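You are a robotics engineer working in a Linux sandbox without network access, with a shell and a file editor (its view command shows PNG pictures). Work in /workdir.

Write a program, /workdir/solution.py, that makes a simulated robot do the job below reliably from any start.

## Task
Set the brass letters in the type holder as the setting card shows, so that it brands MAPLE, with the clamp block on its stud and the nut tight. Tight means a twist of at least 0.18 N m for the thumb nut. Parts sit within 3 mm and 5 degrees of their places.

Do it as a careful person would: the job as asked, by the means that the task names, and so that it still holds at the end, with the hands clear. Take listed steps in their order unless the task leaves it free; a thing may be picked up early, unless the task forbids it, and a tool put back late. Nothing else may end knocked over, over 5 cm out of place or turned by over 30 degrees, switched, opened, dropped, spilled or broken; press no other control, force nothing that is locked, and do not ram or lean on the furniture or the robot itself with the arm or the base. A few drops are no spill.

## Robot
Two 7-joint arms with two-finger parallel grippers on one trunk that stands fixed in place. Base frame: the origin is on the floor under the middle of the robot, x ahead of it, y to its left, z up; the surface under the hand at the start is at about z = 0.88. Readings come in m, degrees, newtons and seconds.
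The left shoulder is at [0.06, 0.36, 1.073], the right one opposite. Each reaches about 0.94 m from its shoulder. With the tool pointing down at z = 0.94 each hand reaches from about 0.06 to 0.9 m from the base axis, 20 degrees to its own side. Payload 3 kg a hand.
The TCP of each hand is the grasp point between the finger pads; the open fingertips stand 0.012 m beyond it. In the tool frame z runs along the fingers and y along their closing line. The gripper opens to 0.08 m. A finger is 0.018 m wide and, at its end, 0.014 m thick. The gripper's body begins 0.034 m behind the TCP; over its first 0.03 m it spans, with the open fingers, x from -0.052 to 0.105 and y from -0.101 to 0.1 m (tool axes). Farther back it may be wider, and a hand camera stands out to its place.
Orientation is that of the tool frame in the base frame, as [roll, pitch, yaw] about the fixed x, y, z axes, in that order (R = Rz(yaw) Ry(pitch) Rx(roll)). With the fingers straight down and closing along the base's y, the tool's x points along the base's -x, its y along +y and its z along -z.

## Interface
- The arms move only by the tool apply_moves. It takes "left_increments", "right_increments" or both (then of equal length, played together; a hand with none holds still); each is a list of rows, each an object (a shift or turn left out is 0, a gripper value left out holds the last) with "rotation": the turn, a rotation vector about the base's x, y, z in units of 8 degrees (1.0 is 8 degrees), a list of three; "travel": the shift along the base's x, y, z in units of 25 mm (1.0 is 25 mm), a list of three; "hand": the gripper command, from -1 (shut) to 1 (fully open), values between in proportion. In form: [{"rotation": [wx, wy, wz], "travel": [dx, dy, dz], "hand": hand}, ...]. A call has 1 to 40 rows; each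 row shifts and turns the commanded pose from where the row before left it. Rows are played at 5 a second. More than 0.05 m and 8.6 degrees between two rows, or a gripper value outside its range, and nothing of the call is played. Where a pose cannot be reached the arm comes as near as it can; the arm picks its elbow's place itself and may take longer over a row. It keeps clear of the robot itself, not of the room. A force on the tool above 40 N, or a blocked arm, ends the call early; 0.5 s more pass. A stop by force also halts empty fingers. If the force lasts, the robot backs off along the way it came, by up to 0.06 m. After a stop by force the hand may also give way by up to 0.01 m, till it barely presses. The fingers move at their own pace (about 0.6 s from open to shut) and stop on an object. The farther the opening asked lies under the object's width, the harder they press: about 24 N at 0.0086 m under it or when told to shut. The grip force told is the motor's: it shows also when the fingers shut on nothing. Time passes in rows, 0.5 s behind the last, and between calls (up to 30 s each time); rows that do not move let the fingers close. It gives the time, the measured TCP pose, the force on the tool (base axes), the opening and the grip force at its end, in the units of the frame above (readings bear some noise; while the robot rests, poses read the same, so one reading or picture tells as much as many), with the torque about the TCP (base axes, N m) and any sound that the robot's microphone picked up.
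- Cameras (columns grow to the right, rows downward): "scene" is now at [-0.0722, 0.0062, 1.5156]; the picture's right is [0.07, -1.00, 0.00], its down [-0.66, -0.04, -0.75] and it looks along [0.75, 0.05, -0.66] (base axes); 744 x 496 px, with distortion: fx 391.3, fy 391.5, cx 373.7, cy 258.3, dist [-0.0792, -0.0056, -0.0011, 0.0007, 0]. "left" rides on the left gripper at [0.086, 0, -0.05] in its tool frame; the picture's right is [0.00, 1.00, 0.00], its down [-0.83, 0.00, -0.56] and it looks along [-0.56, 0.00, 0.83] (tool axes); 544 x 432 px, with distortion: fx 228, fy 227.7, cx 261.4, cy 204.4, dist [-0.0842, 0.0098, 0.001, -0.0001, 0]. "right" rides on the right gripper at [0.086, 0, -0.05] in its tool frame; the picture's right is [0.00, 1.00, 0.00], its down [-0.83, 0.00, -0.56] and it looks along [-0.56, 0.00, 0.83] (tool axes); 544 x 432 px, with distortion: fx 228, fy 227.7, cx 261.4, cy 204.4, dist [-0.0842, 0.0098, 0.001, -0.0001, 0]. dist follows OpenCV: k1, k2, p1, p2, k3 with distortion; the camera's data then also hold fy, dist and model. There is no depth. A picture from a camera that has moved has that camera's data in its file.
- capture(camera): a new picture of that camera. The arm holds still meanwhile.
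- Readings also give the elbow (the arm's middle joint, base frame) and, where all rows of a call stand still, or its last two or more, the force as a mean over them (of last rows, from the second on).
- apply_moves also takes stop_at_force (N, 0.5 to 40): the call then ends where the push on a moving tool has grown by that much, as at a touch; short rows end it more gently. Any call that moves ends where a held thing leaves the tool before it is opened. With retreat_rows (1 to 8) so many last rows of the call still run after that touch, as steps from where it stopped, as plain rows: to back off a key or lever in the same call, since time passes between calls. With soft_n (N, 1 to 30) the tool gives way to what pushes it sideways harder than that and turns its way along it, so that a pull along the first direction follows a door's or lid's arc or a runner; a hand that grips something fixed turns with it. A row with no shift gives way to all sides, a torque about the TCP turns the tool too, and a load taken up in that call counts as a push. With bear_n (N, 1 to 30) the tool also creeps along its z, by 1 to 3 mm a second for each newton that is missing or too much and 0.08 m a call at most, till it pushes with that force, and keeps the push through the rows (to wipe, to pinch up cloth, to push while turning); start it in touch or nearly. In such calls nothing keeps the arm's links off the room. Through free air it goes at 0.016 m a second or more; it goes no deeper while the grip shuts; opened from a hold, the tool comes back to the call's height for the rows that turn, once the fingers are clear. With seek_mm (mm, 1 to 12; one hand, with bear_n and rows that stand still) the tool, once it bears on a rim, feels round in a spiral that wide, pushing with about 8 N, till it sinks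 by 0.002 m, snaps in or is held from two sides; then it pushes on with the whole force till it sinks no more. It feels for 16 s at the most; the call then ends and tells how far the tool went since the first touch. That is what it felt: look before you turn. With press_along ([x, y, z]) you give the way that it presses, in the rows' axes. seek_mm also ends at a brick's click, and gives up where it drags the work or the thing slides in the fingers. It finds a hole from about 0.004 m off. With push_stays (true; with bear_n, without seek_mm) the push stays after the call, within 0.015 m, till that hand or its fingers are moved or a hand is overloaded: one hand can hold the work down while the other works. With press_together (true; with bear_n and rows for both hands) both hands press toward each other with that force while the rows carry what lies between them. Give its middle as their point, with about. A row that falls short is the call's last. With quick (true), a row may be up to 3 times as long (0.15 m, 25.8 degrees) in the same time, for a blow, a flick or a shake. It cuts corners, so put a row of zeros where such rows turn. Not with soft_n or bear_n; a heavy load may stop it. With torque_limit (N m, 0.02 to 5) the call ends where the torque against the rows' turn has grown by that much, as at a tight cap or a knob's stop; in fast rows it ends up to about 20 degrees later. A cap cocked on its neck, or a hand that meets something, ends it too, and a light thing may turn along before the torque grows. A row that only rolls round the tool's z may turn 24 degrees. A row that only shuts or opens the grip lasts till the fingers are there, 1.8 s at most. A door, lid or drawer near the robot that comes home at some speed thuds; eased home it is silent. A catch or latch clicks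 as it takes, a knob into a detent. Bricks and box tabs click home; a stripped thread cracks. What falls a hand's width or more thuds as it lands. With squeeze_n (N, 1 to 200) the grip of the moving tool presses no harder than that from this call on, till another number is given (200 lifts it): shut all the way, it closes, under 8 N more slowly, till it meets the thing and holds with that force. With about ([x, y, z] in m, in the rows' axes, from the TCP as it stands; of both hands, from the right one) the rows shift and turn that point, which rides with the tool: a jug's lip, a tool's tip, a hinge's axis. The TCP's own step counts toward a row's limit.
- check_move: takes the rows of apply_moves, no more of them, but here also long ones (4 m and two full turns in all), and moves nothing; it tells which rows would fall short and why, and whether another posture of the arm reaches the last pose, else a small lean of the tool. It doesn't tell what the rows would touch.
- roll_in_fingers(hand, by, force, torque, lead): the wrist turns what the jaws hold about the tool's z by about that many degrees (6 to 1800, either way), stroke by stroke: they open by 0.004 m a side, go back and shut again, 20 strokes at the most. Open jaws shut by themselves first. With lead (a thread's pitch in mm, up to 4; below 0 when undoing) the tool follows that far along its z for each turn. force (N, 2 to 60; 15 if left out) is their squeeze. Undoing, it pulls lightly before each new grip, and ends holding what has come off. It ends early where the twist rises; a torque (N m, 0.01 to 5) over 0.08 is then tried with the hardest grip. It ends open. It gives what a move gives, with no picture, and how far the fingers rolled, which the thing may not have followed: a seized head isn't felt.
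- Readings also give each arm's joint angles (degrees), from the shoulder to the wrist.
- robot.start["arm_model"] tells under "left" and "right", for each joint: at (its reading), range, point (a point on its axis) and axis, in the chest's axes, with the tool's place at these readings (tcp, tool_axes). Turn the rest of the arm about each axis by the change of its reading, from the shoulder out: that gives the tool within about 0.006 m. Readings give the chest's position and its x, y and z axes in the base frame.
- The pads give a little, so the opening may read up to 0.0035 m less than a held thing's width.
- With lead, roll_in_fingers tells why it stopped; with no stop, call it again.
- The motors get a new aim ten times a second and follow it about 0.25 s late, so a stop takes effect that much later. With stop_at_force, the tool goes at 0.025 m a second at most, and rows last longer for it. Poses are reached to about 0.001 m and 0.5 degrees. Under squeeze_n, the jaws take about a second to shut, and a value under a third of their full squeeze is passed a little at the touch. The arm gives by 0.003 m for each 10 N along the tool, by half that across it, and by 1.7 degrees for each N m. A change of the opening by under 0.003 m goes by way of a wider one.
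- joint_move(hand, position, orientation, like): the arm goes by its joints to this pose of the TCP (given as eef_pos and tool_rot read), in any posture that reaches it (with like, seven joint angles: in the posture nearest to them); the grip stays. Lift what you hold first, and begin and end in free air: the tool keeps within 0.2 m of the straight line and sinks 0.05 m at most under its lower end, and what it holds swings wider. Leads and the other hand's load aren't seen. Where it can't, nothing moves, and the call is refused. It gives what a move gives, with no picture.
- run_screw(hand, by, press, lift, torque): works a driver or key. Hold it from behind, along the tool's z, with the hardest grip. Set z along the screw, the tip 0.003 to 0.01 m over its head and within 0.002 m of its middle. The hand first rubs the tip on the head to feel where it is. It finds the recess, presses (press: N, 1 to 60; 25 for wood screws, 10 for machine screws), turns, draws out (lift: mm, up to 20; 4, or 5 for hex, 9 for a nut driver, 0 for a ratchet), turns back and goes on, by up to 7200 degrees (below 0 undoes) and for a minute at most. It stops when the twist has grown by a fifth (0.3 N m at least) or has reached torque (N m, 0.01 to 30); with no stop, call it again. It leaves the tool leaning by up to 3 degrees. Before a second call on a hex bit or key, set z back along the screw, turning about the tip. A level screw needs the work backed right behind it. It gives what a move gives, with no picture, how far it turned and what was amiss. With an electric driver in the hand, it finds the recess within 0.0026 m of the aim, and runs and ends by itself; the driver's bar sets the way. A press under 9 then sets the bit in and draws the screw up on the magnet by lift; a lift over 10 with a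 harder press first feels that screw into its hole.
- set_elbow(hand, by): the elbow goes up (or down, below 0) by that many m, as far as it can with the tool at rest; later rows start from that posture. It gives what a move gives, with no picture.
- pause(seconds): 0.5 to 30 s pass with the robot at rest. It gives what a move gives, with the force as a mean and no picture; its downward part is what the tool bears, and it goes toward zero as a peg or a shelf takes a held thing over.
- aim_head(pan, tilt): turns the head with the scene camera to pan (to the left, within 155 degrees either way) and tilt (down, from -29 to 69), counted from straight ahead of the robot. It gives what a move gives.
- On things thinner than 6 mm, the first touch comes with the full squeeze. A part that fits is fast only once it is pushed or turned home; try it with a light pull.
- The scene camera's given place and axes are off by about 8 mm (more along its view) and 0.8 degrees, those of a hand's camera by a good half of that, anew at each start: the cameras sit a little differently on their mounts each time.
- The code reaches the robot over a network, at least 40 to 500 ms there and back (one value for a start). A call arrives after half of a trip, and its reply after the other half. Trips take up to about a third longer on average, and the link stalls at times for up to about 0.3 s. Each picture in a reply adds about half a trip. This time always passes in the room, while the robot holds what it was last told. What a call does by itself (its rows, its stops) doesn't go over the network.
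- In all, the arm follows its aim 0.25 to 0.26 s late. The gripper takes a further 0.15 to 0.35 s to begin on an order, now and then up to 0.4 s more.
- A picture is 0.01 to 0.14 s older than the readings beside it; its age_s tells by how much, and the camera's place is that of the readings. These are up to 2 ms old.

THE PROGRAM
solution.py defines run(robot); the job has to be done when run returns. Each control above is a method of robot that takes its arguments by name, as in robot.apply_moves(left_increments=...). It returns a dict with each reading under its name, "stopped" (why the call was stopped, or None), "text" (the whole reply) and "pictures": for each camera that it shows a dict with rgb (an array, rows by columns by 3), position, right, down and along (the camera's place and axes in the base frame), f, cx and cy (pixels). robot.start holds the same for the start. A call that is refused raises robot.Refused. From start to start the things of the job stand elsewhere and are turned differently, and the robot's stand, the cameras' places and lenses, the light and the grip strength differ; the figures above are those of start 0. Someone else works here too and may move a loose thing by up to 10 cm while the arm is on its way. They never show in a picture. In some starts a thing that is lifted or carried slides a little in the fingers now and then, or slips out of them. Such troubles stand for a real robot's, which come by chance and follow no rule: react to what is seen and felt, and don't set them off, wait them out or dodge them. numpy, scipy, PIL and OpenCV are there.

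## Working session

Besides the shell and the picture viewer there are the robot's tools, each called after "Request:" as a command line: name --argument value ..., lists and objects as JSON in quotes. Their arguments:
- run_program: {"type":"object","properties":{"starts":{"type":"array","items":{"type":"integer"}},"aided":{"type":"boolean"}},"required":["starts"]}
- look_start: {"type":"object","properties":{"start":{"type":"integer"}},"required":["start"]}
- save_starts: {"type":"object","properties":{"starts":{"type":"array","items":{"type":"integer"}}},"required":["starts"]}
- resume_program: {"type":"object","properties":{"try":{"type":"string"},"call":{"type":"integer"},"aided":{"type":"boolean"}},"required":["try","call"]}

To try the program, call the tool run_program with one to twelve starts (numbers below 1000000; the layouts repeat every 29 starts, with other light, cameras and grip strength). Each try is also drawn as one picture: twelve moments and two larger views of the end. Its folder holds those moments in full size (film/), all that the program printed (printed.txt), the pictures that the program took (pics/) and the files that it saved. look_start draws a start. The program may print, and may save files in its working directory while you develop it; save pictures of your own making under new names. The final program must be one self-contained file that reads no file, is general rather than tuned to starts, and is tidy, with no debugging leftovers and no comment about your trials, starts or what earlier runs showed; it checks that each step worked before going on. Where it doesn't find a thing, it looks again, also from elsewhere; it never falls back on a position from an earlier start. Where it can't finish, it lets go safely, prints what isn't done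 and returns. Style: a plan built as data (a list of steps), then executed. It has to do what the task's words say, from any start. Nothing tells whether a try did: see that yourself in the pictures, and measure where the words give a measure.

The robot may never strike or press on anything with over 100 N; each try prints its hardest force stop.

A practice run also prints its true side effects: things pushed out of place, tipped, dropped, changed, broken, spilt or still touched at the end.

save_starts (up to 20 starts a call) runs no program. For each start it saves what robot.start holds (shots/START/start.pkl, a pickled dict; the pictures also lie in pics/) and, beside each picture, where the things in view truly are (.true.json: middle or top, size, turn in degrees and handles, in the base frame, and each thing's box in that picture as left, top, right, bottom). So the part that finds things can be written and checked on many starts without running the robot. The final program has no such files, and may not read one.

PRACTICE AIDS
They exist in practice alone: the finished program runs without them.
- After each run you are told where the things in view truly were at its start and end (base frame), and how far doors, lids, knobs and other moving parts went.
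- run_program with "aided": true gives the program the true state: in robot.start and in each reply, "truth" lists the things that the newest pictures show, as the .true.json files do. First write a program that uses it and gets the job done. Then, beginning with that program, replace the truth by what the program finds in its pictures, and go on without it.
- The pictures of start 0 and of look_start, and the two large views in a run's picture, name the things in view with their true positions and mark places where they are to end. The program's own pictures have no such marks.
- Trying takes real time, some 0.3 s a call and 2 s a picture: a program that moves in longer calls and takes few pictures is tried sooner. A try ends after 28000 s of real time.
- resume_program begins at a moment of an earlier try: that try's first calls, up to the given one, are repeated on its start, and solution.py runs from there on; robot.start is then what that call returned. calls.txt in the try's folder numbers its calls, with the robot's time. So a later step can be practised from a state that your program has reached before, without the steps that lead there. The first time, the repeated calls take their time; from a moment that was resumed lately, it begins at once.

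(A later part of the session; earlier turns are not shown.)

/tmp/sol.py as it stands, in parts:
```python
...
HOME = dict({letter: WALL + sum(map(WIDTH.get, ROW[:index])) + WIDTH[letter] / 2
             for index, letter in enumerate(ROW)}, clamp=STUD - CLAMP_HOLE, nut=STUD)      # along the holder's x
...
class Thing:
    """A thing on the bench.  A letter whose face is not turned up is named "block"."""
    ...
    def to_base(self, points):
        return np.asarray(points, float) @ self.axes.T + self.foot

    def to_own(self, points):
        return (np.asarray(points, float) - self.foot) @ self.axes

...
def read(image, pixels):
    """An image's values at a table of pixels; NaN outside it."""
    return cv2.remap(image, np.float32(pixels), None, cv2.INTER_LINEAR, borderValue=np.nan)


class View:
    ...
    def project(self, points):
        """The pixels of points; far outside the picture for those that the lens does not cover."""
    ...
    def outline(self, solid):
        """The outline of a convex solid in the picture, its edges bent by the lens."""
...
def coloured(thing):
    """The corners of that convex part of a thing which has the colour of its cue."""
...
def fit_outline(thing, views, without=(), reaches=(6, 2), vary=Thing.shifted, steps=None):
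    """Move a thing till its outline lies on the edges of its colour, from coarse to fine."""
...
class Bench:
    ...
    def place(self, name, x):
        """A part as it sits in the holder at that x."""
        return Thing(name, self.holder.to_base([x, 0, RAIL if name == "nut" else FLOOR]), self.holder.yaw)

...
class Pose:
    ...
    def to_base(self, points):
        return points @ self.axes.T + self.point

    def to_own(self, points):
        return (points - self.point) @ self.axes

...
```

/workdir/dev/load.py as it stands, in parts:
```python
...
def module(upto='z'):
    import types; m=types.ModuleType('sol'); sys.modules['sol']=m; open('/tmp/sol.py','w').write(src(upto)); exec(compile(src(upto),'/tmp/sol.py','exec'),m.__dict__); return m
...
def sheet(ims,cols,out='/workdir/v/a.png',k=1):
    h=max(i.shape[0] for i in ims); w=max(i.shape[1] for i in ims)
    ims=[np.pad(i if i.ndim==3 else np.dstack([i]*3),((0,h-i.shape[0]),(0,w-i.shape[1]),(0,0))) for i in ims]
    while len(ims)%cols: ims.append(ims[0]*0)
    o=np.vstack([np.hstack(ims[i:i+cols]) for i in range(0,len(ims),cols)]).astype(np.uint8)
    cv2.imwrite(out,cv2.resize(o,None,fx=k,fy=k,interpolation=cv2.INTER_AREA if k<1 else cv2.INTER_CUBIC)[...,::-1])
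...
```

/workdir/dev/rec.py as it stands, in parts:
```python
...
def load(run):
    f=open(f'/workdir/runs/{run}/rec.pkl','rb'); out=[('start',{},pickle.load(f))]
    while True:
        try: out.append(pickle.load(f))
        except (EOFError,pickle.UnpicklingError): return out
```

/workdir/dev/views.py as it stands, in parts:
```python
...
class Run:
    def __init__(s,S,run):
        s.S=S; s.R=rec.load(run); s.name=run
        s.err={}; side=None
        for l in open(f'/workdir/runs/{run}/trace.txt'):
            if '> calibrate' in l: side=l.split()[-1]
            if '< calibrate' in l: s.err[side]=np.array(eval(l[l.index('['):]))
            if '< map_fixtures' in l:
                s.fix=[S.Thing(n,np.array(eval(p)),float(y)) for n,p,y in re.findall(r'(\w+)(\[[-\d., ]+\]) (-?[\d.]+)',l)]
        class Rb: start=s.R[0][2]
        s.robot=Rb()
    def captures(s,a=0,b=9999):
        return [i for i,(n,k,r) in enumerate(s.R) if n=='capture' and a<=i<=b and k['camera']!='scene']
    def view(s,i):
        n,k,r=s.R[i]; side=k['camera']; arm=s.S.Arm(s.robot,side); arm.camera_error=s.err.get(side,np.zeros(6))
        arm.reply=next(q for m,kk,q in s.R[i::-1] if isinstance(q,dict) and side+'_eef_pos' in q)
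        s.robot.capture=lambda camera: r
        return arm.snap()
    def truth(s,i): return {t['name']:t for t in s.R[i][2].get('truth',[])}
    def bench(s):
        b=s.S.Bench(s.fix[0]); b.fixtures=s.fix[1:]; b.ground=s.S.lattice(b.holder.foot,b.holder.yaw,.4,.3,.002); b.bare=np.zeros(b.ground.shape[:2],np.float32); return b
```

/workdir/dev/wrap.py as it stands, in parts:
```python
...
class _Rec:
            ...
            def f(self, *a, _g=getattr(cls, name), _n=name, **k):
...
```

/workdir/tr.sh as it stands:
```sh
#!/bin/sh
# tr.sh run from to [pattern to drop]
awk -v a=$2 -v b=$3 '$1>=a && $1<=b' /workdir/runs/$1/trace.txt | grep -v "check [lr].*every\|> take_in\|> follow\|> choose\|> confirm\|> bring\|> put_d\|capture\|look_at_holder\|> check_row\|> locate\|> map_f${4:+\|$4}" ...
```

Request:
run_program --starts '[2,4,9,10,11,18,38,39]' --aided true

```text
start 2: the program ran to its end; ended at 967 s after 356 calls; force stops 0; side effects: none; picture: runs/013_start2/film.png
truly, at the start (base frame, m): letter e type middle [0.723, -0.14, 0.891], turned -100.0 degrees; letter l type middle [0.485, -0.169, 0.893], turned -138.0 degrees; letter p type middle [0.619, -0.011, 0.893], turned 25.0 degrees; letter a type middle [0.546, -0.204, 0.893], turned 46.0 degrees; letter m type middle [0.579, 0.035, 0.893], turned -162.0 degrees; clamp block middle [0.54, -0.267, 0.886], turned 137.0 degrees; thumb nut middle [0.599, -0.259, 0.887], turned -141.0 degrees; setting card middle [0.602, 0.161, 0.922], turned -89.0 degrees; vice jaw middle [0.49, -0.4, 0.95], slid to 0.0 (shut 0.0, open 0.08); letter h type middle [0.67, -0.019, 0.901], turned -92.0 degrees; vice screw bar middle [0.415, -0.4, 0.926], turned to 0.0 degrees (shut 0.0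, open 200.0); type holder middle [0.555, -0.08, 0.903], turned -90.0 degrees; letter s type middle [0.67, -0.163, 0.901], turned -88.0 degrees; bare ash butter board middle [0.815, 0.145, 0.886], turned 0.0 degrees; type board middle [0.67, -0.115, 0.884], turned -90.0 degrees; bench scale tare button middle [0.784, -0.255, 0.899], slid to -0.0 (shut 0.0, open 0.002)
truly, at the end (base frame, m): letter e type middle [0.553, -0.013, 0.915], turned -90.0 degrees; letter l type middle [0.553, -0.029, 0.915], turned -90.0 degrees; letter p type middle [0.553, -0.045, 0.915], turned -90.0 degrees; letter a type middle [0.552, -0.063, 0.915], turned -90.0 degrees; letter m type middle [0.552, -0.085, 0.915], turned -90.0 degrees; clamp block middle [0.552, -0.122, 0.908], turned -90.0 degrees; thumb nut middle [0.552, -0.131, 0.921], turned -111.0 degrees; vice screw bar middle [0.415, -0.4, 0.926], turned to 0.0 degrees (shut 0.0, open 200.0); vice jaw middle [0.49, -0.4, 0.95], slid to 0.0 (shut 0.0, open 0.08)
truly, parts that move: vice jaw slides from 0 (shut) to 80 (open) mm: 0 at the start, 0 to 0 on the way, 0 at the end; vice screw bar turns from 0 (shut) to 200 (open) degrees: 0 at the start, 0 to 0 on the way, 0 at the end; bench scale tare button slides from 0 (shut) to 2 (open) mm: -0 at the start, -0 to -0 on the way, -0 at the end; wax drawer slides from 0 (shut) to 330 (open) mm: 0 at the start, 0 to 0 on the way, 0 at the end; dial turns from 0 (shut) to 355 (open) degrees: 0 at the start, 0 to 0 on the way, 0 at the end; ink pad lid turns from 0 (shut) to 180 (open) degrees: 180 at the start, 180 to 180 on the way, 180 at the end; abrasives drawer slides from 0 (shut) to 330 (open) mm: 0 at the start, 0 to 0 on the way, 0 at the end
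Hitch: the E does not sit right.
Hitch: the M does not sit right.
proud 0.00019999999999997797
Done.
last seen E[1,1,0] L[1,1,0] P[1,1,0] A[0,0,0] M[1,0,0] clamp[1,0,0] nut[1,0,0]
calls 356 clock 966 cpu 108

start 4: the program ran to its end; ended at 1118 s after 326 calls; force stops 0; side effects: none; picture: runs/013_start4/film.png
truly, at the start (base frame, m): letter e type middle [0.825, -0.031, 0.891], turned -93.0 degrees; letter l type middle [0.811, 0.209, 0.893], turned 95.0 degrees; letter p type middle [0.82, 0.13, 0.893], turned 62.0 degrees; letter a type middle [0.613, -0.108, 0.893], turned 129.0 degrees; letter m type middle [0.711, -0.044, 0.891], turned 178.0 degrees; clamp block middle [0.673, -0.164, 0.886], turned 178.0 degrees; thumb nut middle [0.717, 0.018, 0.887], turned 1.0 degrees; vice jaw middle [0.59, -0.3, 0.95], slid to 0.0 (shut 0.0, open 0.08); vice screw bar middle [0.515, -0.3, 0.926], turned to 0.0 degrees (shut 0.0, open 200.0); setting card middle [0.674, 0.245, 0.922], turned -88.0 degrees; letter s type middle [0.77, -0.063, 0.901], turned -88.0 degrees; type holder middle [0.655, 0.02, 0.903], turned -90.0 degrees; pasteboard care card middle [0.855, -0.3, 0.88], turned -86.0 degrees; type board middle [0.77, -0.015, 0.884], turned -90.0 degrees; bench scale tare button middle [0.884, -0.155, 0.899], slid to -0.0 (shut 0.0, open 0.002); letter h type middle [0.77, 0.081, 0.901], turned -92.0 degrees
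truly, at the end (base frame, m): letter e type middle [0.825, -0.031, 0.891], turned -93.0 degrees; letter l type middle [0.811, 0.209, 0.893], turned 95.0 degrees; letter p type middle [0.82, 0.13, 0.893], turned 62.0 degrees; letter a type middle [0.613, -0.108, 0.893], turned 129.0 degrees; letter m type middle [0.751, -0.336, 0.894], turned -81.0 degrees; clamp block middle [0.673, -0.164, 0.886], turned 178.0 degrees; thumb nut middle [0.717, 0.018, 0.887], turned 1.0 degrees; vice screw bar middle [0.515, -0.3, 0.926], turned to 0.0 degrees (shut 0.0, open 200.0)
truly, parts that move: vice jaw slides from 0 (shut) to 80 (open) mm: 0 at the start, 0 to 0 on the way, 0 at the end; vice screw bar turns from 0 (shut) to 200 (open) degrees: 0 at the start, 0 to 0 on the way, 0 at the end; bench scale tare button slides from 0 (shut) to 2 (open) mm: -0 at the start, -0 to -0 on the way, -0 at the end; abrasives drawer slides from 0 (shut) to 330 (open) mm: 0 at the start, 0 to 0 on the way, 0 at the end; wax drawer slides from 0 (shut) to 330 (open) mm: 0 at the start, 0 to 0 on the way, 0 at the end; ink pad lid turns from 0 (shut) to 180 (open) degrees: 180 at the start, 180 to 180 on the way, 180 at the end; dial turns from 0 (shut) to 355 (open) degrees: 0 at the start, 0 to 0 on the way, 0 at the end
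Hitch: the E is not to be found.
Hitch: the E is not to be found.
Hitch: the E is not to be found.
Hitch: the E is not to be found.
Hitch: the E is not to be found.
Hitch: the E is not to be found.
Not done: set the letter E; set the letter L; set the letter P; set the letter A; set the letter M; put the clamp block on its stud; start the nut on the stud; tighten the nut.
last seen E[116,170,-22] L[-140,156,-22] P[-77,165,-22] A[142,-42,-22] M[349,96,-22] clamp[140,18,-22] nut[-51,62,-34]
calls 326 clock 1118 cpu 270

start 9: the program ran to its end; ended at 1486 s after 539 calls; force stops 0; side effects: none; picture: runs/013_start9/film.png
truly, at the start (base frame, m): letter e type middle [0.662, 0.214, 0.893], turned -146.0 degrees; letter l type middle [0.666, 0.051, 0.887], turned -168.0 degrees; letter p type middle [0.664, 0.14, 0.893], turned 32.0 degrees; letter a type middle [0.642, -0.017, 0.901], turned -96.0 degrees; letter m type middle [0.565, 0.141, 0.893], turned -155.0 degrees; clamp block middle [0.471, -0.175, 0.886], turned -108.0 degrees; thumb nut middle [0.544, -0.153, 0.887], turned 90.0 degrees; setting card middle [0.507, 0.261, 0.922], turned -107.0 degrees; vice jaw middle [0.44, -0.3, 0.95], slid to 0.0 (shut 0.0, open 0.08); letter h type middle [0.62, 0.081, 0.901], turned -92.0 degrees; vice screw bar middle [0.365, -0.3, 0.926], turned to 0.0 degrees (shut 0.0, open 200.0); letter s type middle [0.62, -0.063, 0.901], turned -88.0 degrees; type holder middle [0.505, 0.02, 0.903], turned -90.0 degrees; bare ash butter board middle [0.765, 0.245, 0.886], turned 0.0 degrees; type board middle [0.62, -0.015, 0.884], turned -90.0 degrees; bench scale tare button middle [0.734, -0.155, 0.899], slid to -0.0 (shut 0.0, open 0.002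)
truly, at the end (base frame, m): letter e type middle [0.534, -0.142, 0.921], turned -48.0 degrees; letter l type middle [0.545, -0.153, 0.921], turned -48.0 degrees; letter p type middle [0.556, -0.165, 0.921], turned -48.0 degrees; letter a type middle [0.568, -0.179, 0.921], turned -48.0 degrees; letter m type middle [0.583, -0.195, 0.921], turned -48.0 degrees; clamp block middle [0.608, -0.221, 0.913], turned -48.0 degrees; thumb nut middle [0.612, -0.229, 0.926], turned 113.0 degrees; vice screw bar middle [0.365, -0.3, 0.926], turned to 0.0 degrees (shut 0.0, open 200.0); vice jaw middle [0.44, -0.3, 0.95], slid to 0.0 (shut 0.0, open 0.08)
truly, parts that move: vice jaw slides from 0 (shut) to 80 (open) mm: 0 at the start, 0 to 0 on the way, 0 at the end; vice screw bar turns from 0 (shut) to 200 (open) degrees: 0 at the start, 0 to 0 on the way, 0 at the end; bench scale tare button slides from 0 (shut) to 2 (open) mm: -0 at the start, -0 to -0 on the way, -0 at the end; wax drawer slides from 0 (shut) to 330 (open) mm: 0 at the start, 0 to 0 on the way, 0 at the end; abrasives drawer slides from 0 (shut) to 330 (open) mm: 0 at the start, 0 to 0 on the way, 0 at the end; dial turns from 0 (shut) to 355 (open) degrees: 0 at the start, 0 to 0 on the way, 0 at the end
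Hitch: the clamp is not where it was.
proud 0.00029999999999996696
Hitch: the clamp does not sit right.
Hitch: the left arm stopped: a pose was out of reach.
Hitch: the left arm stopped: a pose was out of reach.
Hitch: the left arm stopped: a pose was out of reach.
Hitch: the left arm stopped: a pose was out of reach.
Hitch: the nut has left the fingers.
Hitch: the type holder is not where it was.
Hitch: the type holder is not where it was.
Hitch: the type holder is not where it was.
Hitch: the clamp is not to be found.
Hitch: the type holder is not where it was.
Hitch: the type holder is not where it was.
Hitch: the type holder is not where it was.
Hitch: the clamp is not to be found.
Hitch: the type holder is not where it was.
Hitch: the type holder is not where it was.
Hitch: the type holder is not where it was.
Not done: put the clamp block on its stud; start the nut on the stud; tighten the nut.
last seen E[2,-3,4] L[2,-2,4] P[2,-2,4] A[2,-2,4] M[2,-2,4] clamp[1,0,4] nut[0,-3,3]
calls 539 clock 1486 cpu 1054

start 10: the program ran to its end; ended at 146 s after 60 calls; force stops 0; side effects: none; picture: runs/013_start10/film.png
truly, at the start (base frame, m): letter e type middle [0.437, -0.06, 0.893], turned 141.0 degrees; letter l type middle [0.666, 0.092, 0.893], turned -110.0 degrees; letter p type middle [0.503, 0.304, 0.893], turned -80.0 degrees; letter a type middle [0.557, -0.078, 0.893], turned -103.0 degrees; letter m type middle [0.55, -0.025, 0.893], turned -179.0 degrees; clamp block middle [0.49, -0.056, 0.886], turned -74.0 degrees; thumb nut middle [0.466, 0.003, 0.887], turned -26.0 degrees; vice jaw middle [0.44, -0.2, 0.95], slid to 0.0 (shut 0.0, open 0.08); vice screw bar middle [0.365, -0.2, 0.926], turned to 0.0 degrees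 (shut 0.0, open 200.0); setting card middle [0.604, 0.366, 0.922], turned -72.0 degrees; letter h type middle [0.62, 0.181, 0.901], turned -92.0 degrees; pasteboard care card middle [0.705, -0.2, 0.88], turned -86.0 degrees; type holder middle [0.505, 0.12, 0.903], turned -90.0 degrees; letter s type middle [0.62, 0.037, 0.901], turned -88.0 degrees; bench scale tare button middle [0.734, -0.055, 0.899], slid to -0.0 (shut 0.0, open 0.002); type board middle [0.62, 0.085, 0.884], turned -90.0 degrees
truly, at the end (base frame, m): letter e type middle [0.455, -0.084, 0.894], turned 142.0 degrees; letter l type middle [0.666, 0.092, 0.893], turned -110.0 degrees; letter p type middle [0.503, 0.304, 0.893], turned -80.0 degrees; letter a type middle [0.557, -0.078, 0.893], turned -103.0 degrees; letter m type middle [0.55, -0.025, 0.893], turned -179.0 degrees; clamp block middle [0.49, -0.056, 0.886], turned -74.0 degrees; thumb nut middle [0.466, 0.003, 0.887], turned -26.0 degrees
truly, parts that move: vice jaw slides from 0 (shut) to 80 (open) mm: 0 at the start, 0 to 0 on the way, 0 at the end; vice screw bar turns from 0 (shut) to 200 (open) degrees: 0 at the start, 0 to 0 on the way, 0 at the end; bench scale tare button slides from 0 (shut) to 2 (open) mm: -0 at the start, -0 to -0 on the way, -0 at the end; wax drawer slides from 0 (shut) to 330 (open) mm: 0 at the start, 0 to 0 on the way, 0 at the end
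Hitch: the E is not where it was.
Hitch: the clamp is not where it was.
Hitch: no hand can get at the E.
Hitch: no hand can get at the E.
Hitch: no hand can get at the E.
Hitch: no hand can get at the E.
Not done: set the letter E; set the letter L; set the letter P; set the letter A; set the letter M; put the clamp block on its stud; start the nut on the stud; tighten the nut.
last seen E[268,-50,-22] L[77,161,-22] P[-151,-2,-22] A[212,52,-22] M[138,45,-22] clamp[132,-15,-22] nut[64,-39,-34]
calls 60 clock 146 cpu 70

start 11: the program ran to its end; ended at 365 s after 163 calls; force stops 0; side effects: none; picture: runs/013_start11/film.png
truly, at the start (base frame, m): letter e type middle [0.674, -0.023, 0.893], turned -139.0 degrees; letter l type middle [0.772, -0.011, 0.887], turned 12.0 degrees; letter p type middle [0.631, -0.155, 0.893], turned -52.0 degrees; letter a type middle [0.573, -0.159, 0.893], turned 76.0 degrees; letter m type middle [0.766, 0.023, 0.893], turned -159.0 degrees; clamp block middle [0.6, -0.103, 0.886], turned -36.0 degrees; thumb nut middle [0.664, -0.1, 0.887], turned -166.0 degrees; vice jaw middle [0.54, -0.3, 0.95], slid to 0.0 (shut 0.0, open 0.08); vice screw bar middle [0.465, -0.3, 0.926], turned to 0.0 degrees (shut 0.0, open 200.0); setting card middle [0.626, 0.221, 0.922], turned -97.0 degrees; type holder middle [0.605, 0.02, 0.903], turned -90.0 degrees; pasteboard care card middle [0.805, -0.3, 0.88], turned -86.0 degrees; letter h type middle [0.72, 0.081, 0.901], turned -92.0 degrees; letter s type middle [0.72, -0.063, 0.901], turned -88.0 degrees; bench scale tare button middle [0.834, -0.155, 0.899], slid to -0.0 (shut 0.0, open 0.002); type board middle [0.72, -0.015, 0.884], turned -90.0 degrees
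truly, at the end (base frame, m): letter e type middle [0.605, 0.084, 0.915], turned -90.0 degrees; letter l type middle [0.772, -0.011, 0.887], turned 12.0 degrees; letter p type middle [0.631, -0.155, 0.893], turned -52.0 degrees; letter a type middle [0.573, -0.159, 0.893], turned 76.0 degrees; letter m type middle [0.766, 0.023, 0.893], turned -159.0 degrees; clamp block middle [0.6, -0.103, 0.886], turned -36.0 degrees; thumb nut middle [0.664, -0.1, 0.887], turned -166.0 degrees; vice screw bar middle [0.465, -0.3, 0.926], turned to 0.0 degrees (shut 0.0, open 200.0); vice jaw middle [0.54, -0.3, 0.95], slid to 0.0 (shut 0.0, open 0.08)
truly, parts that move: vice jaw slides from 0 (shut) to 80 (open) mm: 0 at the start, 0 to 0 on the way, 0 at the end; vice screw bar turns from 0 (shut) to 200 (open) degrees: 0 at the start, 0 to 0 on the way, 0 at the end; bench scale tare button slides from 0 (shut) to 2 (open) mm: -0 at the start, -0 to -0 on the way, -0 at the end; abrasives drawer slides from 0 (shut) to 330 (open) mm: 0 at the start, 0 to 0 on the way, 0 at the end; wax drawer slides from 0 (shut) to 330 (open) mm: 0 at the start, 0 to 0 on the way, 0 at the end
Hitch: there is no room for the fingers at the M.
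Hitch: there is no room for the fingers at the M.
Hitch: there is no room for the fingers at the M.
Hitch: there is no room for the fingers at the M.
Hitch: there is no room for the fingers at the M.
Hitch: there is no room for the fingers at the M.
Not done: set the letter L; set the letter P; set the letter A; set the letter M; put the clamp block on its stud; start the nut on the stud; tighten the nut.
last seen E[1,0,0] L[80,167,-22] P[208,26,-22] A[193,-32,-22] M[-10,161,-22] clamp[79,-5,-22] nut[66,59,-34]
calls 163 clock 365 cpu 127

start 18: the program ran to its end; ended at 886 s after 314 calls; force stops 0; side effects: none; picture: runs/013_start18/film.png
truly, at the start (base frame, m): letter e type middle [0.574, 0.259, 0.893], turned 109.0 degrees; letter l type middle [0.488, 0.457, 0.893], turned -39.0 degrees; letter p type middle [0.469, 0.619, 0.893], turned -115.0 degrees; letter a type middle [0.398, 0.531, 0.893], turned -134.0 degrees; letter m type middle [0.636, 0.313, 0.893], turned 146.0 degrees; clamp block middle [0.55, 0.311, 0.886], turned 157.0 degrees; thumb nut middle [0.577, 0.352, 0.887], turned 44.0 degrees; vice screw bar middle [0.576, 0.081, 0.926], turned to 0.0 degrees (shut 0.0, open 200.0); vice jaw middle [0.629, 0.134, 0.95], slid to 0.0 (shut 0.0, open 0.08); type holder middle [0.449, 0.407, 0.903], turned -45.0 degrees; letter h type middle [0.487, 0.531, 0.901], turned -47.0 degrees; setting card middle [0.314, 0.638, 0.922], turned -48.0 degrees; type board middle [0.555, 0.463, 0.884], turned -45.0 degrees; letter s type middle [0.589, 0.429, 0.901], turned -43.0 degrees; bare ash butter board middle [0.474, 0.75, 0.886], turned 45.0 degrees
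truly, at the end (base frame, m): letter e type middle [0.382, 0.449, 0.915], turned -45.0 degrees; letter l type middle [0.393, 0.438, 0.915], turned -45.0 degrees; letter p type middle [0.405, 0.427, 0.915], turned -45.0 degrees; letter a type middle [0.418, 0.414, 0.915], turned -45.0 degrees; letter m type middle [0.433, 0.399, 0.915], turned -45.0 degrees; clamp block middle [0.459, 0.374, 0.908], turned -45.0 degrees; thumb nut middle [0.466, 0.366, 0.921], turned 27.0 degrees; setting card middle [0.314, 0.638, 0.922], turned -48.0 degrees; letter h type middle [0.487, 0.531, 0.901], turned -47.0 degrees; type holder middle [0.428, 0.404, 0.903], turned -45.0 degrees; bare ash butter board middle [0.474, 0.75, 0.886], turned 45.0 degrees; type board middle [0.555, 0.463, 0.884], turned -45.0 degrees; letter s type middle [0.589, 0.429, 0.901], turned -43.0 degrees; finished stirring paddle middle [0.602, 0.714, 0.886], turned 45.0 degrees
truly, parts that move: vice screw bar turns from 0 (shut) to 200 (open) degrees: 0 at the start, 0 to 0 on the way, 0 at the end; vice jaw slides from 0 (shut) to 80 (open) mm: 0 at the start, 0 to 0 on the way, 0 at the end; bench scale tare button slides from 0 (shut) to 2 (open) mm: -0 at the start, -0 to -0 on the way, -0 at the end; wax drawer slides from 0 (shut) to 330 (open) mm: 0 at the start, 0 to 0 on the way, 0 at the end; abrasives drawer slides from 0 (shut) to 330 (open) mm: 0 at the start, 0 to 0 on the way, 0 at the end
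Hitch: the E does not sit right.
held 102 L [ 0.2 -0.3  2.9] tilt 0
held 224 M [ 0.3 -0.6  2.8] tilt 0
Hitch: the nut is not where it was.
proud 0.00029999999999996696
Done.
last seen E[0,-1,0] L[0,-1,0] P[0,0,0] A[0,0,0] M[0,0,0] clamp[-1,1,0] nut[0,0,0]
calls 314 clock 886 cpu 105

start 38: the program ran to its end; ended at 1498 s after 507 calls; force stops 0; side effects: none; picture: runs/013_start38/film.png
truly, at the start (base frame, m): letter e type middle [0.662, 0.214, 0.893], turned -146.0 degrees; letter l type middle [0.666, 0.051, 0.887], turned -168.0 degrees; letter p type middle [0.664, 0.14, 0.893], turned 32.0 degrees; letter a type middle [0.642, -0.017, 0.901], turned -96.0 degrees; letter m type middle [0.565, 0.141, 0.893], turned -155.0 degrees; clamp block middle [0.471, -0.175, 0.886], turned -108.0 degrees; thumb nut middle [0.544, -0.153, 0.887], turned 90.0 degrees; setting card middle [0.507, 0.261, 0.922], turned -107.0 degrees; letter s type middle [0.62, -0.063, 0.901], turned -88.0 degrees; vice jaw middle [0.44, -0.3, 0.95], slid to 0.0 (shut 0.0, open 0.08); bench scale tare button middle [0.734, -0.155, 0.899], slid to -0.0 (shut 0.0, open 0.002); letter h type middle [0.62, 0.081, 0.901], turned -92.0 degrees; type holder middle [0.505, 0.02, 0.903], turned -90.0 degrees; type board middle [0.62, -0.015, 0.884], turned -90.0 degrees; pasteboard care card middle [0.705, -0.3, 0.88], turned -86.0 degrees; rubber stamp middle [0.83, -0.25, 0.919], turned -90.0 degrees
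truly, at the end (base frame, m): letter e type middle [0.505, 0.084, 0.915], turned -90.0 degrees; letter l type middle [0.505, 0.069, 0.915], turned -90.0 degrees; letter p type middle [0.505, 0.053, 0.915], turned -90.0 degrees; letter a type middle [0.504, 0.034, 0.915], turned -90.0 degrees; letter m type middle [0.504, 0.013, 0.915], turned -90.0 degrees; clamp block middle [0.504, -0.024, 0.908], turned -90.0 degrees; thumb nut middle [0.504, -0.034, 0.921], turned 68.0 degrees; vice screw bar middle [0.365, -0.3, 0.926], turned to 0.0 degrees (shut 0.0, open 200.0); vice jaw middle [0.44, -0.3, 0.95], slid to 0.0 (shut 0.0, open 0.08)
truly, parts that move: vice jaw slides from 0 (shut) to 80 (open) mm: 0 at the start, 0 to 0 on the way, 0 at the end; bench scale tare button slides from 0 (shut) to 2 (open) mm: -0 at the start, -0 to -0 on the way, -0 at the end; vice screw bar turns from 0 (shut) to 200 (open) degrees: 0 at the start, 0 to 0 on the way, 0 at the end; wax drawer slides from 0 (shut) to 330 (open) mm: 0 at the start, 0 to 0 on the way, 0 at the end; abrasives drawer slides from 0 (shut) to 330 (open) mm: 0 at the start, 0 to 0 on the way, 0 at the end; dial turns from 0 (shut) to 355 (open) degrees: 0 at the start, 0 to 0 on the way, 0 at the end
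proud 0.00029999999999996696
Hitch: the clamp does not sit right.
Hitch: the nut is not where it was.
Hitch: the clamp is not to be found.
Hitch: the clamp is not to be found.
Hitch: the clamp is not to be found.
Hitch: the clamp is not to be found.
Not done: put the clamp block on its stud; start the nut on the stud; tighten the nut.
last seen E[1,1,0] L[0,1,0] P[0,1,0] A[0,0,0] M[0,0,0] clamp[0,0,0] nut[1,0,0]
calls 507 clock 1498 cpu 1885

start 39: the program ran to its end; ended at 515 s after 249 calls; force stops 0; side effects: none; picture: runs/013_start39/film.png
truly, at the start (base frame, m): letter e type middle [0.437, -0.06, 0.893], turned 141.0 degrees; letter l type middle [0.666, 0.092, 0.893], turned -110.0 degrees; letter p type middle [0.503, 0.304, 0.893], turned -80.0 degrees; letter a type middle [0.557, -0.078, 0.893], turned -103.0 degrees; letter m type middle [0.55, -0.026, 0.893], turned -179.0 degrees; clamp block middle [0.49, -0.056, 0.886], turned -74.0 degrees; thumb nut middle [0.466, 0.003, 0.887], turned -26.0 degrees; pasteboard care card middle [0.705, -0.2, 0.88], turned -86.0 degrees; vice jaw middle [0.44, -0.2, 0.95], slid to 0.0 (shut 0.0, open 0.08); rubber stamp middle [0.83, -0.15, 0.919], turned -90.0 degrees; bench scale tare button middle [0.734, -0.055, 0.899], slid to -0.0 (shut 0.0, open 0.002); type holder middle [0.505, 0.12, 0.903], turned -90.0 degrees; ink pad middle [0.824, -0.265, 0.887], turned -90.0 degrees; letter h type middle [0.62, 0.181, 0.901], turned -92.0 degrees; setting card middle [0.604, 0.366, 0.922], turned -72.0 degrees; vice screw bar middle [0.365, -0.2, 0.926], turned to 0.0 degrees (shut 0.0, open 200.0)
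truly, at the end (base frame, m): letter e type middle [0.501, 0.187, 0.915], turned -91.0 degrees; letter l type middle [0.501, 0.171, 0.915], turned -91.0 degrees; letter p type middle [0.501, 0.155, 0.915], turned -91.0 degrees; letter a type middle [0.5, 0.137, 0.915], turned -91.0 degrees; letter m type middle [0.499, 0.115, 0.915], turned -91.0 degrees; clamp block middle [0.499, 0.079, 0.908], turned -91.0 degrees; thumb nut middle [0.466, 0.003, 0.887], turned -26.0 degrees
truly, parts that move: vice jaw slides from 0 (shut) to 80 (open) mm: 0 at the start, 0 to 0 on the way, 0 at the end; bench scale tare button slides from 0 (shut) to 2 (open) mm: -0 at the start, -0 to -0 on the way, -0 at the end; vice screw bar turns from 0 (shut) to 200 (open) degrees: 0 at the start, 0 to 0 on the way, 0 at the end; ink pad lid turns from 0 (shut) to 180 (open) degrees: 180 at the start, 180 to 180 on the way, 180 at the end; dial turns from 0 (shut) to 355 (open) degrees: 0 at the start, 0 to 0 on the way, 0 at the end; wax drawer slides from 0 (shut) to 330 (open) mm: 0 at the start, 0 to 0 on the way, 0 at the end; abrasives drawer slides from 0 (shut) to 330 (open) mm: 0 at the start, 0 to 0 on the way, 0 at the end
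Hitch: the E does not sit right.
Hitch: the clamp is not where it was.
Hitch: the clamp does not sit right.
Hitch: no hand can get at the clamp.
Hitch: no hand can get at the clamp.
Hitch: no hand can get at the clamp.
Hitch: no hand can get at the clamp.
Not done: put the clamp block on its stud; start the nut on the stud; tighten the nut.
last seen E[0,0,0] L[1,0,0] P[1,0,0] A[1,0,0] M[1,-1,0] clamp[0,0,0] nut[67,-32,-34]
calls 249 clock 514 cpu 82
```

```bash
cd /workdir && cat > /tmp/t12.py <<'E'
import sys; sys.path.insert(0,'dev')
import views, load, numpy as np, cv2, re
from dataclasses import replace
S=load.module(); ims=[]
for run in ['013_start2','013_start9','013_start38','013_start39','013_start18']:
    r=views.Run(S,run); b=r.bench(); L=open(f'runs/{run}/trace.txt').read().split('\n'); k=0; H=None; got=0
    for i,l in enumerate(L):
        if '< follow_holder' in l:
            p,y=re.search(r'holder(\[[^\]]*\]) (\S+)',l[l.index('<')+15:]).groups(); b.holder=S.Thing('holder',np.array(eval(p)),float(y))
        if ('< check_row' in l and 'clamp' in l or '! check_row the clamp' in l) and k<2:
            k+=1; n=int(l.split()[0]); v=r.view(r.captures(0,n)[-1])
            c=v.project(b.holder.to_base([.04,0,.034])).astype(int); im=cv2.resize(cv2.getRectSubPix(v.rgb,(150,100),tuple(map(float,c))),None,fx=3,fy=3,interpolation=cv2.INTER_CUBIC)
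            out=[]
            for nm in ('clamp','nut'):
                t=b.place(nm,S.HOME[nm]); f=S.fit_outline(t,[v],(),(4,2)); out.append((nm,np.round(t.to_own(f.foot)[:2]*1000,1).tolist(),round(f.yaw-t.yaw,1),round(f.score,2)))
                for p in v.outline(t.to_base(S.coloured(t)))[::4]: cv2.circle(im,tuple(((p-c+[75,50])*3).astype(int)),1,(255,0,0),-1)
            ims.append(im); print(run,n,out)
load.sheet(ims,4)
E
python /tmp/t12.py | sed 's/np.float64//g'
```

```text
013_start2 317 [('clamp', [0.2, -0.4], (0.1), 0.65), ('nut', [2.0, -0.7], (-3.4), 0.04)]
013_start2 355 [('clamp', [1.4, -0.8], (0.4), 0.37), ('nut', [-0.3, -0.9], (6.8), 0.54)]
013_start9 270 [('clamp', [-0.2, -0.4], (0.4), 0.65), ('nut', [1.5, -0.7], (-2.8), 0.03)]
013_start9 307 [('clamp', [2.1, -1.1], (-1.4), 0.37), ('nut', [0.1, -1.1], (7.3), 0.67)]
013_start38 253 [('clamp', [-0.8, -0.4], (-0.2), 0.65), ('nut', [1.5, -0.7], (0.7), 0.02)]
013_start38 293 [('clamp', [2.1, -0.6], (-0.4), 0.36), ('nut', [-0.2, -0.5], (9.3), 0.58)]
013_start39 233 [('clamp', [2.4, -0.6], (-0.1), 0.57), ('nut', [3.4, -1.5], (-6.3), 0.03)]
013_start18 261 [('clamp', [-0.7, -0.8], (-0.4), 0.65), ('nut', [1.2, -1.1], (-1.1), 0.02)]
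013_start18 269 [('clamp', [-0.5, -0.8], (0.1), 0.66), ('nut', [1.5, -2.1], (-6.0), 0.02)]
```

View /workdir/v/a.png

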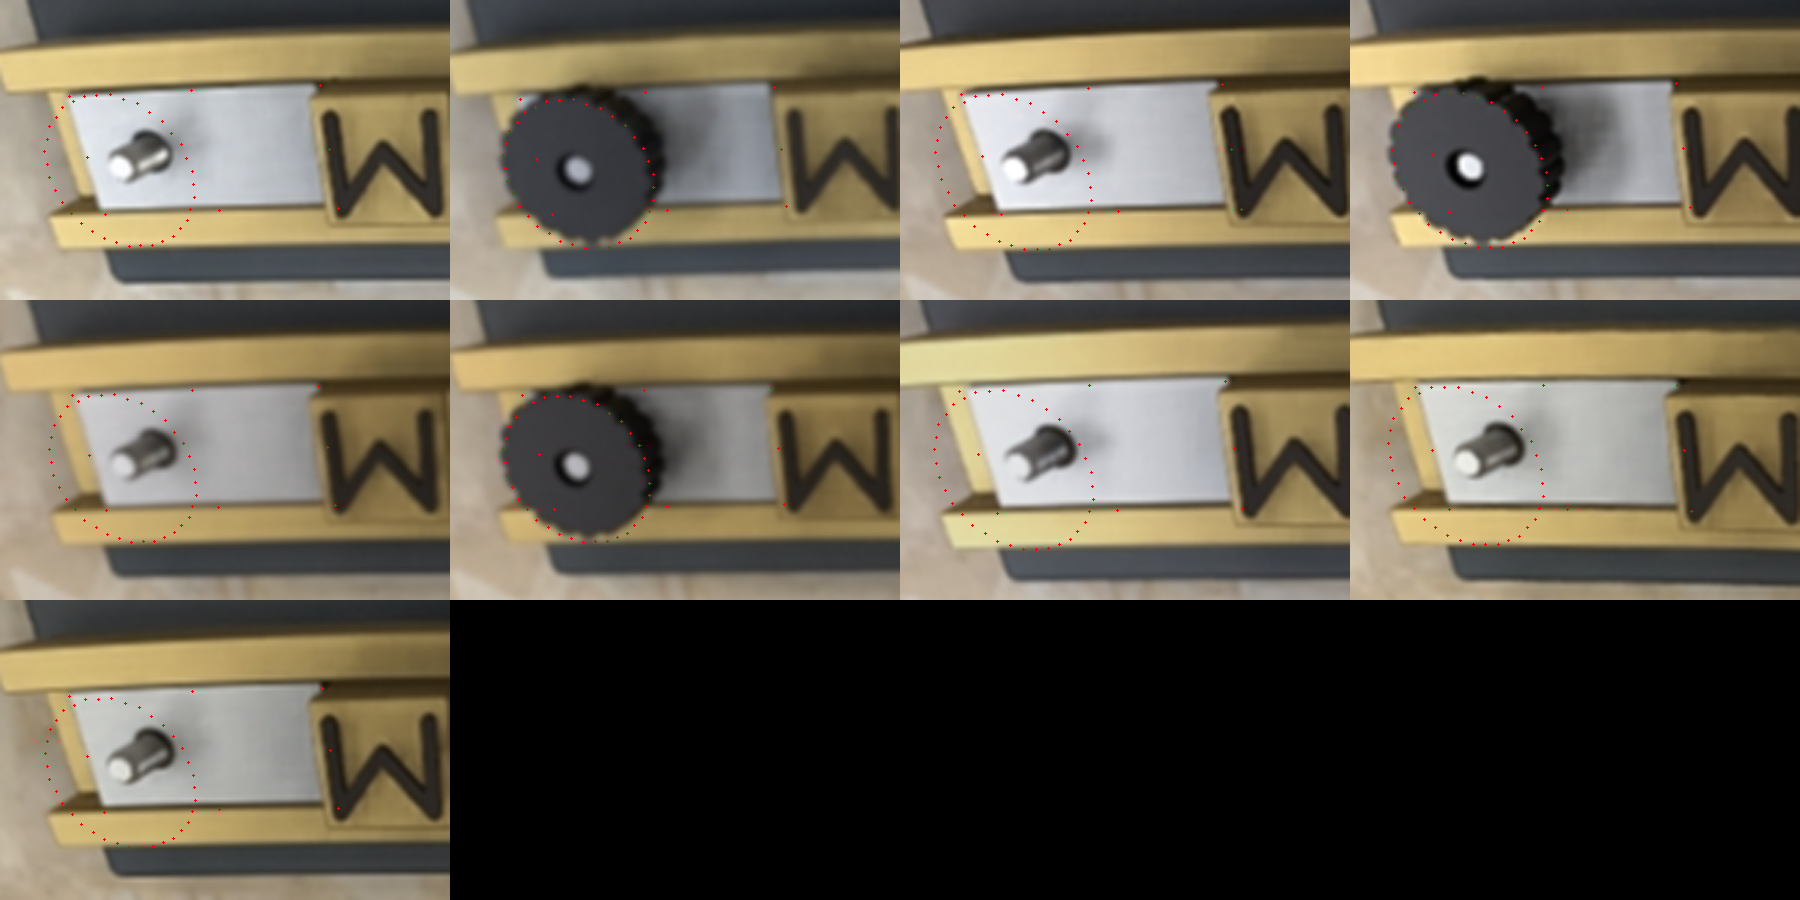

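```bash
cd /workdir && for r in 2 18 39; do for n in $(grep "! check_row the [EM]" runs/013_start$r/trace.txt | awk '{print $1}'); do echo == $r; W=170 ./tr.sh 013_start$r $((n-10)) $((n+1)) 'take_in\|< choose' | cut -d' ' -f1,3-; done; done
```

```text
== 2
 231 apply r 3 [.5552,-.0251,.943] [-179.9,.1,-90.2] F [-1.2,.1,-.2] M .01 w .0214 35.5 
 231 < bring_over P[.5553,-.0251,.9275] 90 0
 232 apply r 11 {'f': 4} [.5564,-.025,.9397] [-179.9,.1,-90.2] F [.1,.1,.5] M .04 w .0214 35.9 STOP5 force
 251 apply r 3 {'bear_n': 8,'seek_mm': 4} [.5559,-.0237,.9275] [-179.8,.1,-88.4] F [6.0,-2.3,6.5] M -.05 w .0214 36.2 the right tool went since the first touch: [.0007
 252 apply r 3 {'f': 4} [.556,-.0233,.9275] [180.0,-.2,-88.8] F [1.3,-.2,-.6] M .0 w .0214 36.1 STOP2 force
 254 apply r 3 [.556,-.0234,.9275] [180.0,-.2,-88.8] F [-.3,-.7,-.1] M -.01 w .0214 35.4 
 257 apply r 14 {'f': 3.5} [.5562,-.0162,.9281] [179.9,-.2,-88.8] F [-1.5,.9,-.6] M .01 w .0214 36.1 
 259 apply r 3 {'squeeze_n': 40} [.5563,-.0162,.9281] [179.9,-.2,-88.8] F [-.4,-.1,.5] M .02 w .0345 .1 
 261 apply r 6 [.5567,-.0164,.9581] [179.9,-.2,-88.8] F [-.2,1.6,.2] M .0 w .0345 .2 
100 apply r 16 [.6104,-.0475,.9905] [180.0,.0,180.0] F [.4,.1,-.7] M .01 w .0345 .0 
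101 < follow_holder holder[.5562,-.0757,.88] -90.6 s0.60/.17
101 ! check_row the E does not sit right
101 > recover
== 2
235 apply l 3 [.5554,-.0914,.9436] [179.8,.0,89.6] F [.1,-.1,-.6] M .0 w .0214 36.0 
235 < bring_over P[.5549,-.0917,.9283] -90 0
236 apply l 11 {'f': 4} [.5552,-.092,.9388] [179.8,.0,89.6] F [-.7,-.4,-1.1] M -.01 w .0214 35.8 STOP5 force
237 apply l 3 {'bear_n': 8,'seek_mm': 4} [.5542,-.0921,.9283] [179.7,.1,90.1] F [-.9,.0,2.1] M -.03 w .0214 36.0 STOP3 sank [-.0011,-.0006,.0001]
238 apply l 3 {'f': 4} [.5542,-.092,.9284] [179.7,.2,90.1] F [-2.5,-.5,.5] M -.02 w .0214 35.8 
239 apply l 3 [.5543,-.092,.9283] [179.7,.1,90.1] F [-4.0,.1,.8] M -.03 w .0214 35.5 
240 apply l 17 {'f': 3.5} [.5542,-.0862,.9282] [179.6,.1,90.1] F [-.6,1.2,.7] M -.04 w .0214 35.6 STOP12 force
241 apply l 3 {'squeeze_n': 40} [.5552,-.0865,.9273] [179.6,.1,90.1] F [-.3,.2,-.1] M .0 w .0344 .1 
242 apply l 6 [.5549,-.0858,.9568] [-179.9,.0,90.1] F [-.8,-.1,.9] M -.01 w .0344 .0 
244 apply l 15 [.6107,-.0524,.9898] [-179.6,-.2,179.8] F [.3,1.0,-.1] M .0 w .0344 .1 
245 < follow_holder holder[.5546,-.0763,.88] -90.3 s0.73/.17
245 ! check_row the M does not sit right
245 > recover
== 18
 138 apply l 3 [.4094,.446,.9446] [180.0,.0,134.3] F [.7,.0,-.4] M -.01 w .0217 27.2 
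 138 < bring_over P[.4088,.4454,.9288] -46 0
 139 apply l 11 {'f': 4} [.4091,.4457,.9396] [180.0,-.1,134.3] F [-.8,.1,-1.1] M .01 w .0217 26.8 STOP4 force
 157 apply l 3 {'bear_n': 8,'seek_mm': 4} [.4094,.4443,.9289] [179.6,.3,133.4] F [5.4,6.2,7.1] M .07 w .0217 27.3 the left tool went since the first touch: [.0001,-.00
 158 apply l 3 {'f': 4} [.4095,.4444,.929] [179.7,.3,133.8] F [-.5,.1,.3] M .01 w .0217 27.1 STOP2 force
 160 apply l 3 [.4095,.4443,.929] [179.7,.3,133.8] F [.2,.3,.0] M -.01 w .0217 26.8 
 164 apply l 19 {'f': 3.5} [.4047,.4501,.9289] [-179.9,.3,133.9] F [-.3,.6,-.6] M -.05 w .0217 27.3 STOP15 force
 166 apply l 3 {'squeeze_n': 40} [.4044,.4498,.9289] [-179.9,.3,133.9] F [-.1,-.7,.3] M -.01 w .0345 .2 
 168 apply l 6 [.4039,.4493,.958] [-179.9,.3,133.9] F [.2,.6,-.5] M .01 w .0345 .1 
 172 apply l 16 [.4651,.4667,.9906] [180.0,.0,-135.8] F [.3,-.5,.3] M .01 w .0345 .0 
 172 < follow_holder holder[.4464,.4086,.88] -45.7 s0.64/.17
 172 ! check_row the E does not sit right
 172 > recover
== 39
 156 apply l 11 {'f': 4} [.5053,.1746,.938] [-180.0,.0,90.4] F [.3,.1,-.8] M .02 w .0213 44.2 STOP4 force
 174 apply l 3 {'bear_n': 8,'seek_mm': 4} [.5056,.1762,.9273] [179.9,.0,90.8] F [4.2,.2,7.2] M -.04 w .0213 43.7 the left tool went since the first touch: [.0003,.0019
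 175 apply l 3 {'f': 4} [.5056,.1762,.9274] [179.8,.0,90.8] F [.5,.5,.2] M .0 w .0213 44.4 STOP2 force
 176 apply l 3 [.5056,.1762,.9274] [179.8,.0,90.8] F [.0,-.2,.2] M -.01 w .0213 44.0 
 178 apply l 14 {'f': 3.5} [.5061,.1779,.9275] [-179.7,.1,90.8] F [.2,.4,.9] M .01 w .0213 43.9 STOP4 force
 180 apply l 11 {'f': 5} [.506,.1809,.9274] [179.9,.0,90.7] F [-2.9,-.4,-.5] M -.02 w .0213 43.9 
 182 apply l 3 {'squeeze_n': 40} [.506,.1809,.9275] [179.9,.0,90.7] F [-.5,-1.2,.8] M .03 w .0343 .0 
 184 apply l 6 [.5065,.1824,.9576] [179.9,.0,90.7] F [-.1,.9,-.3] M -.05 w .0343 .0 
 188 apply l 15 [.5614,.1511,.9903] [179.8,-.1,-179.8] F [-.3,-.2,.5] M .0 w .0343 .0 
 188 < follow_holder holder[.5059,.1238,.88] -90.6 s0.61/.16
 188 ! check_row the E does not sit right
 188 > recover
```

```bash
cd /workdir && cat > /tmp/t13.py <<'E'
import sys; sys.path.insert(0,'dev')
import views, load, numpy as np, cv2, re, glob
from dataclasses import replace
S=load.module(); ims=[]
for run in sys.argv[1:]:
    r=views.Run(S,run); b=r.bench(); L=open(f'runs/{run}/trace.txt').read().split('\n'); out=[]
    for i,l in enumerate(L):
        if '< follow_holder' in l:
            p,y,sc=re.search(r'holder(\[[^\]]*\]) (\S+) s([\d.]+)',l[l.index('<')+15:]).groups(); h=S.Thing('holder',np.array(eval(p)),float(y))
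            n=int(l.split()[0]); c=r.captures(0,n)[-1]; T=r.truth(c).get('type holder'); row='look_at' in L[i-1]+L[i-2]+L[i-3]+L[i-4]+L[i-5]
            if T:
                d=h.to_own(np.array(T['centre']))[:2]*1000; out.append(f"{n}{'R' if row else 'h'}({d[0]:.1f},{d[1]:.1f},{T['yaw']-h.yaw:.0f})")
                if row and abs(d[0])>1.8 and len(ims)<6:
                    v=r.view(c); im=cv2.resize(v.rgb[:300],None,fx=1.5,fy=1.5)
                    for p in v.outline(h.to_base(S.coloured(h))): cv2.circle(im,tuple((p*1.5).astype(int)),2,(255,0,0),-1)
                    ims.append(im)
    print(run,*out)
load.sheet(ims[:4],2)
E
python /tmp/t13.py 013_start2 013_start39 013_start18 013_start38
```

```text
013_start2 89h(-0.3,-0.1,0) 101R(0.3,-0.2,1) 104R(0.2,-0.3,0) 117h(0.2,0.5,1) 129R(0.8,-0.4,1) 142h(0.8,0.6,1) 154R(0.8,-0.4,1) 181h(0.8,0.5,1) 196R(0.1,-0.7,0) 210h(0.1,0.1,0) 220R(0.3,-0.5,0) 231h(0.3,0.0,0) 245R(0.7,-0.6,0) 248R(0.1,-0.8,0) 261h(0.1,0.0,0) 277R(0.7,-0.2,-0) 305h(0.7,0.1,-0) 317R(0.2,-0.4,-1) 331h(0.2,-1.6,-0) 355R(0.5,-1.4,0)
013_start39 61h(-0.5,-0.4,-0) 73R(-0.2,-0.9,-0) 76R(0.3,-1.1,-0) 89h(0.3,0.1,-0) 101R(0.5,-0.6,-0) 114h(0.5,0.0,-0) 126R(0.3,-0.7,0) 136h(0.3,-0.2,-0) 148R(0.3,-0.3,0) 161h(0.3,0.4,0) 177R(-0.3,-0.0,0) 190h(-0.3,0.3,-0) 202R(0.0,-0.8,-0) 210R(-0.2,-0.3,-0) 223h(-0.2,0.1,-0) 233R(-0.3,-0.6,-0) 236R(0.1,-0.4,0) 239R(-0.1,-0.5,0) 242R(-0.1,-0.5,-0) 245R(0.8,-0.4,0) 248R(-0.2,-0.3,0)
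013_start18 48h(-0.6,0.6,1) 62R(0.2,-0.7,-0) 65R(0.5,-0.3,-0) 76h(0.6,1.0,0) 91R(-0.0,-1.3,-0) 102h(-0.1,0.5,0) 112R(-0.0,-1.4,-0) 144h(-0.1,-0.2,-0) 158R(0.1,-0.2,1) 185h(0.1,0.1,0) 197R(0.0,-0.9,1) 224h(0.1,0.1,1) 236R(0.6,-0.9,0) 249h(0.6,0.2,0) 261R(-0.1,-0.7,0) 269R(-0.1,-0.8,0) 285h(-0.2,-1.6,0) 313R(0.4,-0.9,-0)
013_start38 61h(-0.1,-0.1,0) 73R(0.4,-0.8,0) 119h(0.4,0.4,0) 131R(-0.1,-0.8,-0) 141h(-0.1,-0.3,-0) 153R(0.1,-0.7,-0) 166h(0.1,-0.1,-0) 176R(0.6,-0.7,0) 205h(0.6,-0.0,0) 214R(0.6,-0.6,0) 245h(0.6,-0.2,0) 253R(0.4,-0.7,0) 266h(0.4,1.4,-0) 293R(0.5,-1.5,0) 296R(1.1,-1.5,0) 302R(0.9,-1.5,0) 353R(0.7,-1.3,0) 404R(1.2,-1.6,0) 455R(1.1,-1.4,0) 506R(1.2,-1.6,0)Traceback (most recent call last):
  File "/tmp/t13.py", line 18, in <module>
    load.sheet(ims[:4],2)
    ~~~~~~~~~~^^^^^^^^^^^
  File "/workdir/dev/load.py", line 16, in sheet
    h=max(i.shape[0] for i in ims); w=max(i.shape[1] for i in ims)
ValueError: max() iterable argument is empty
```

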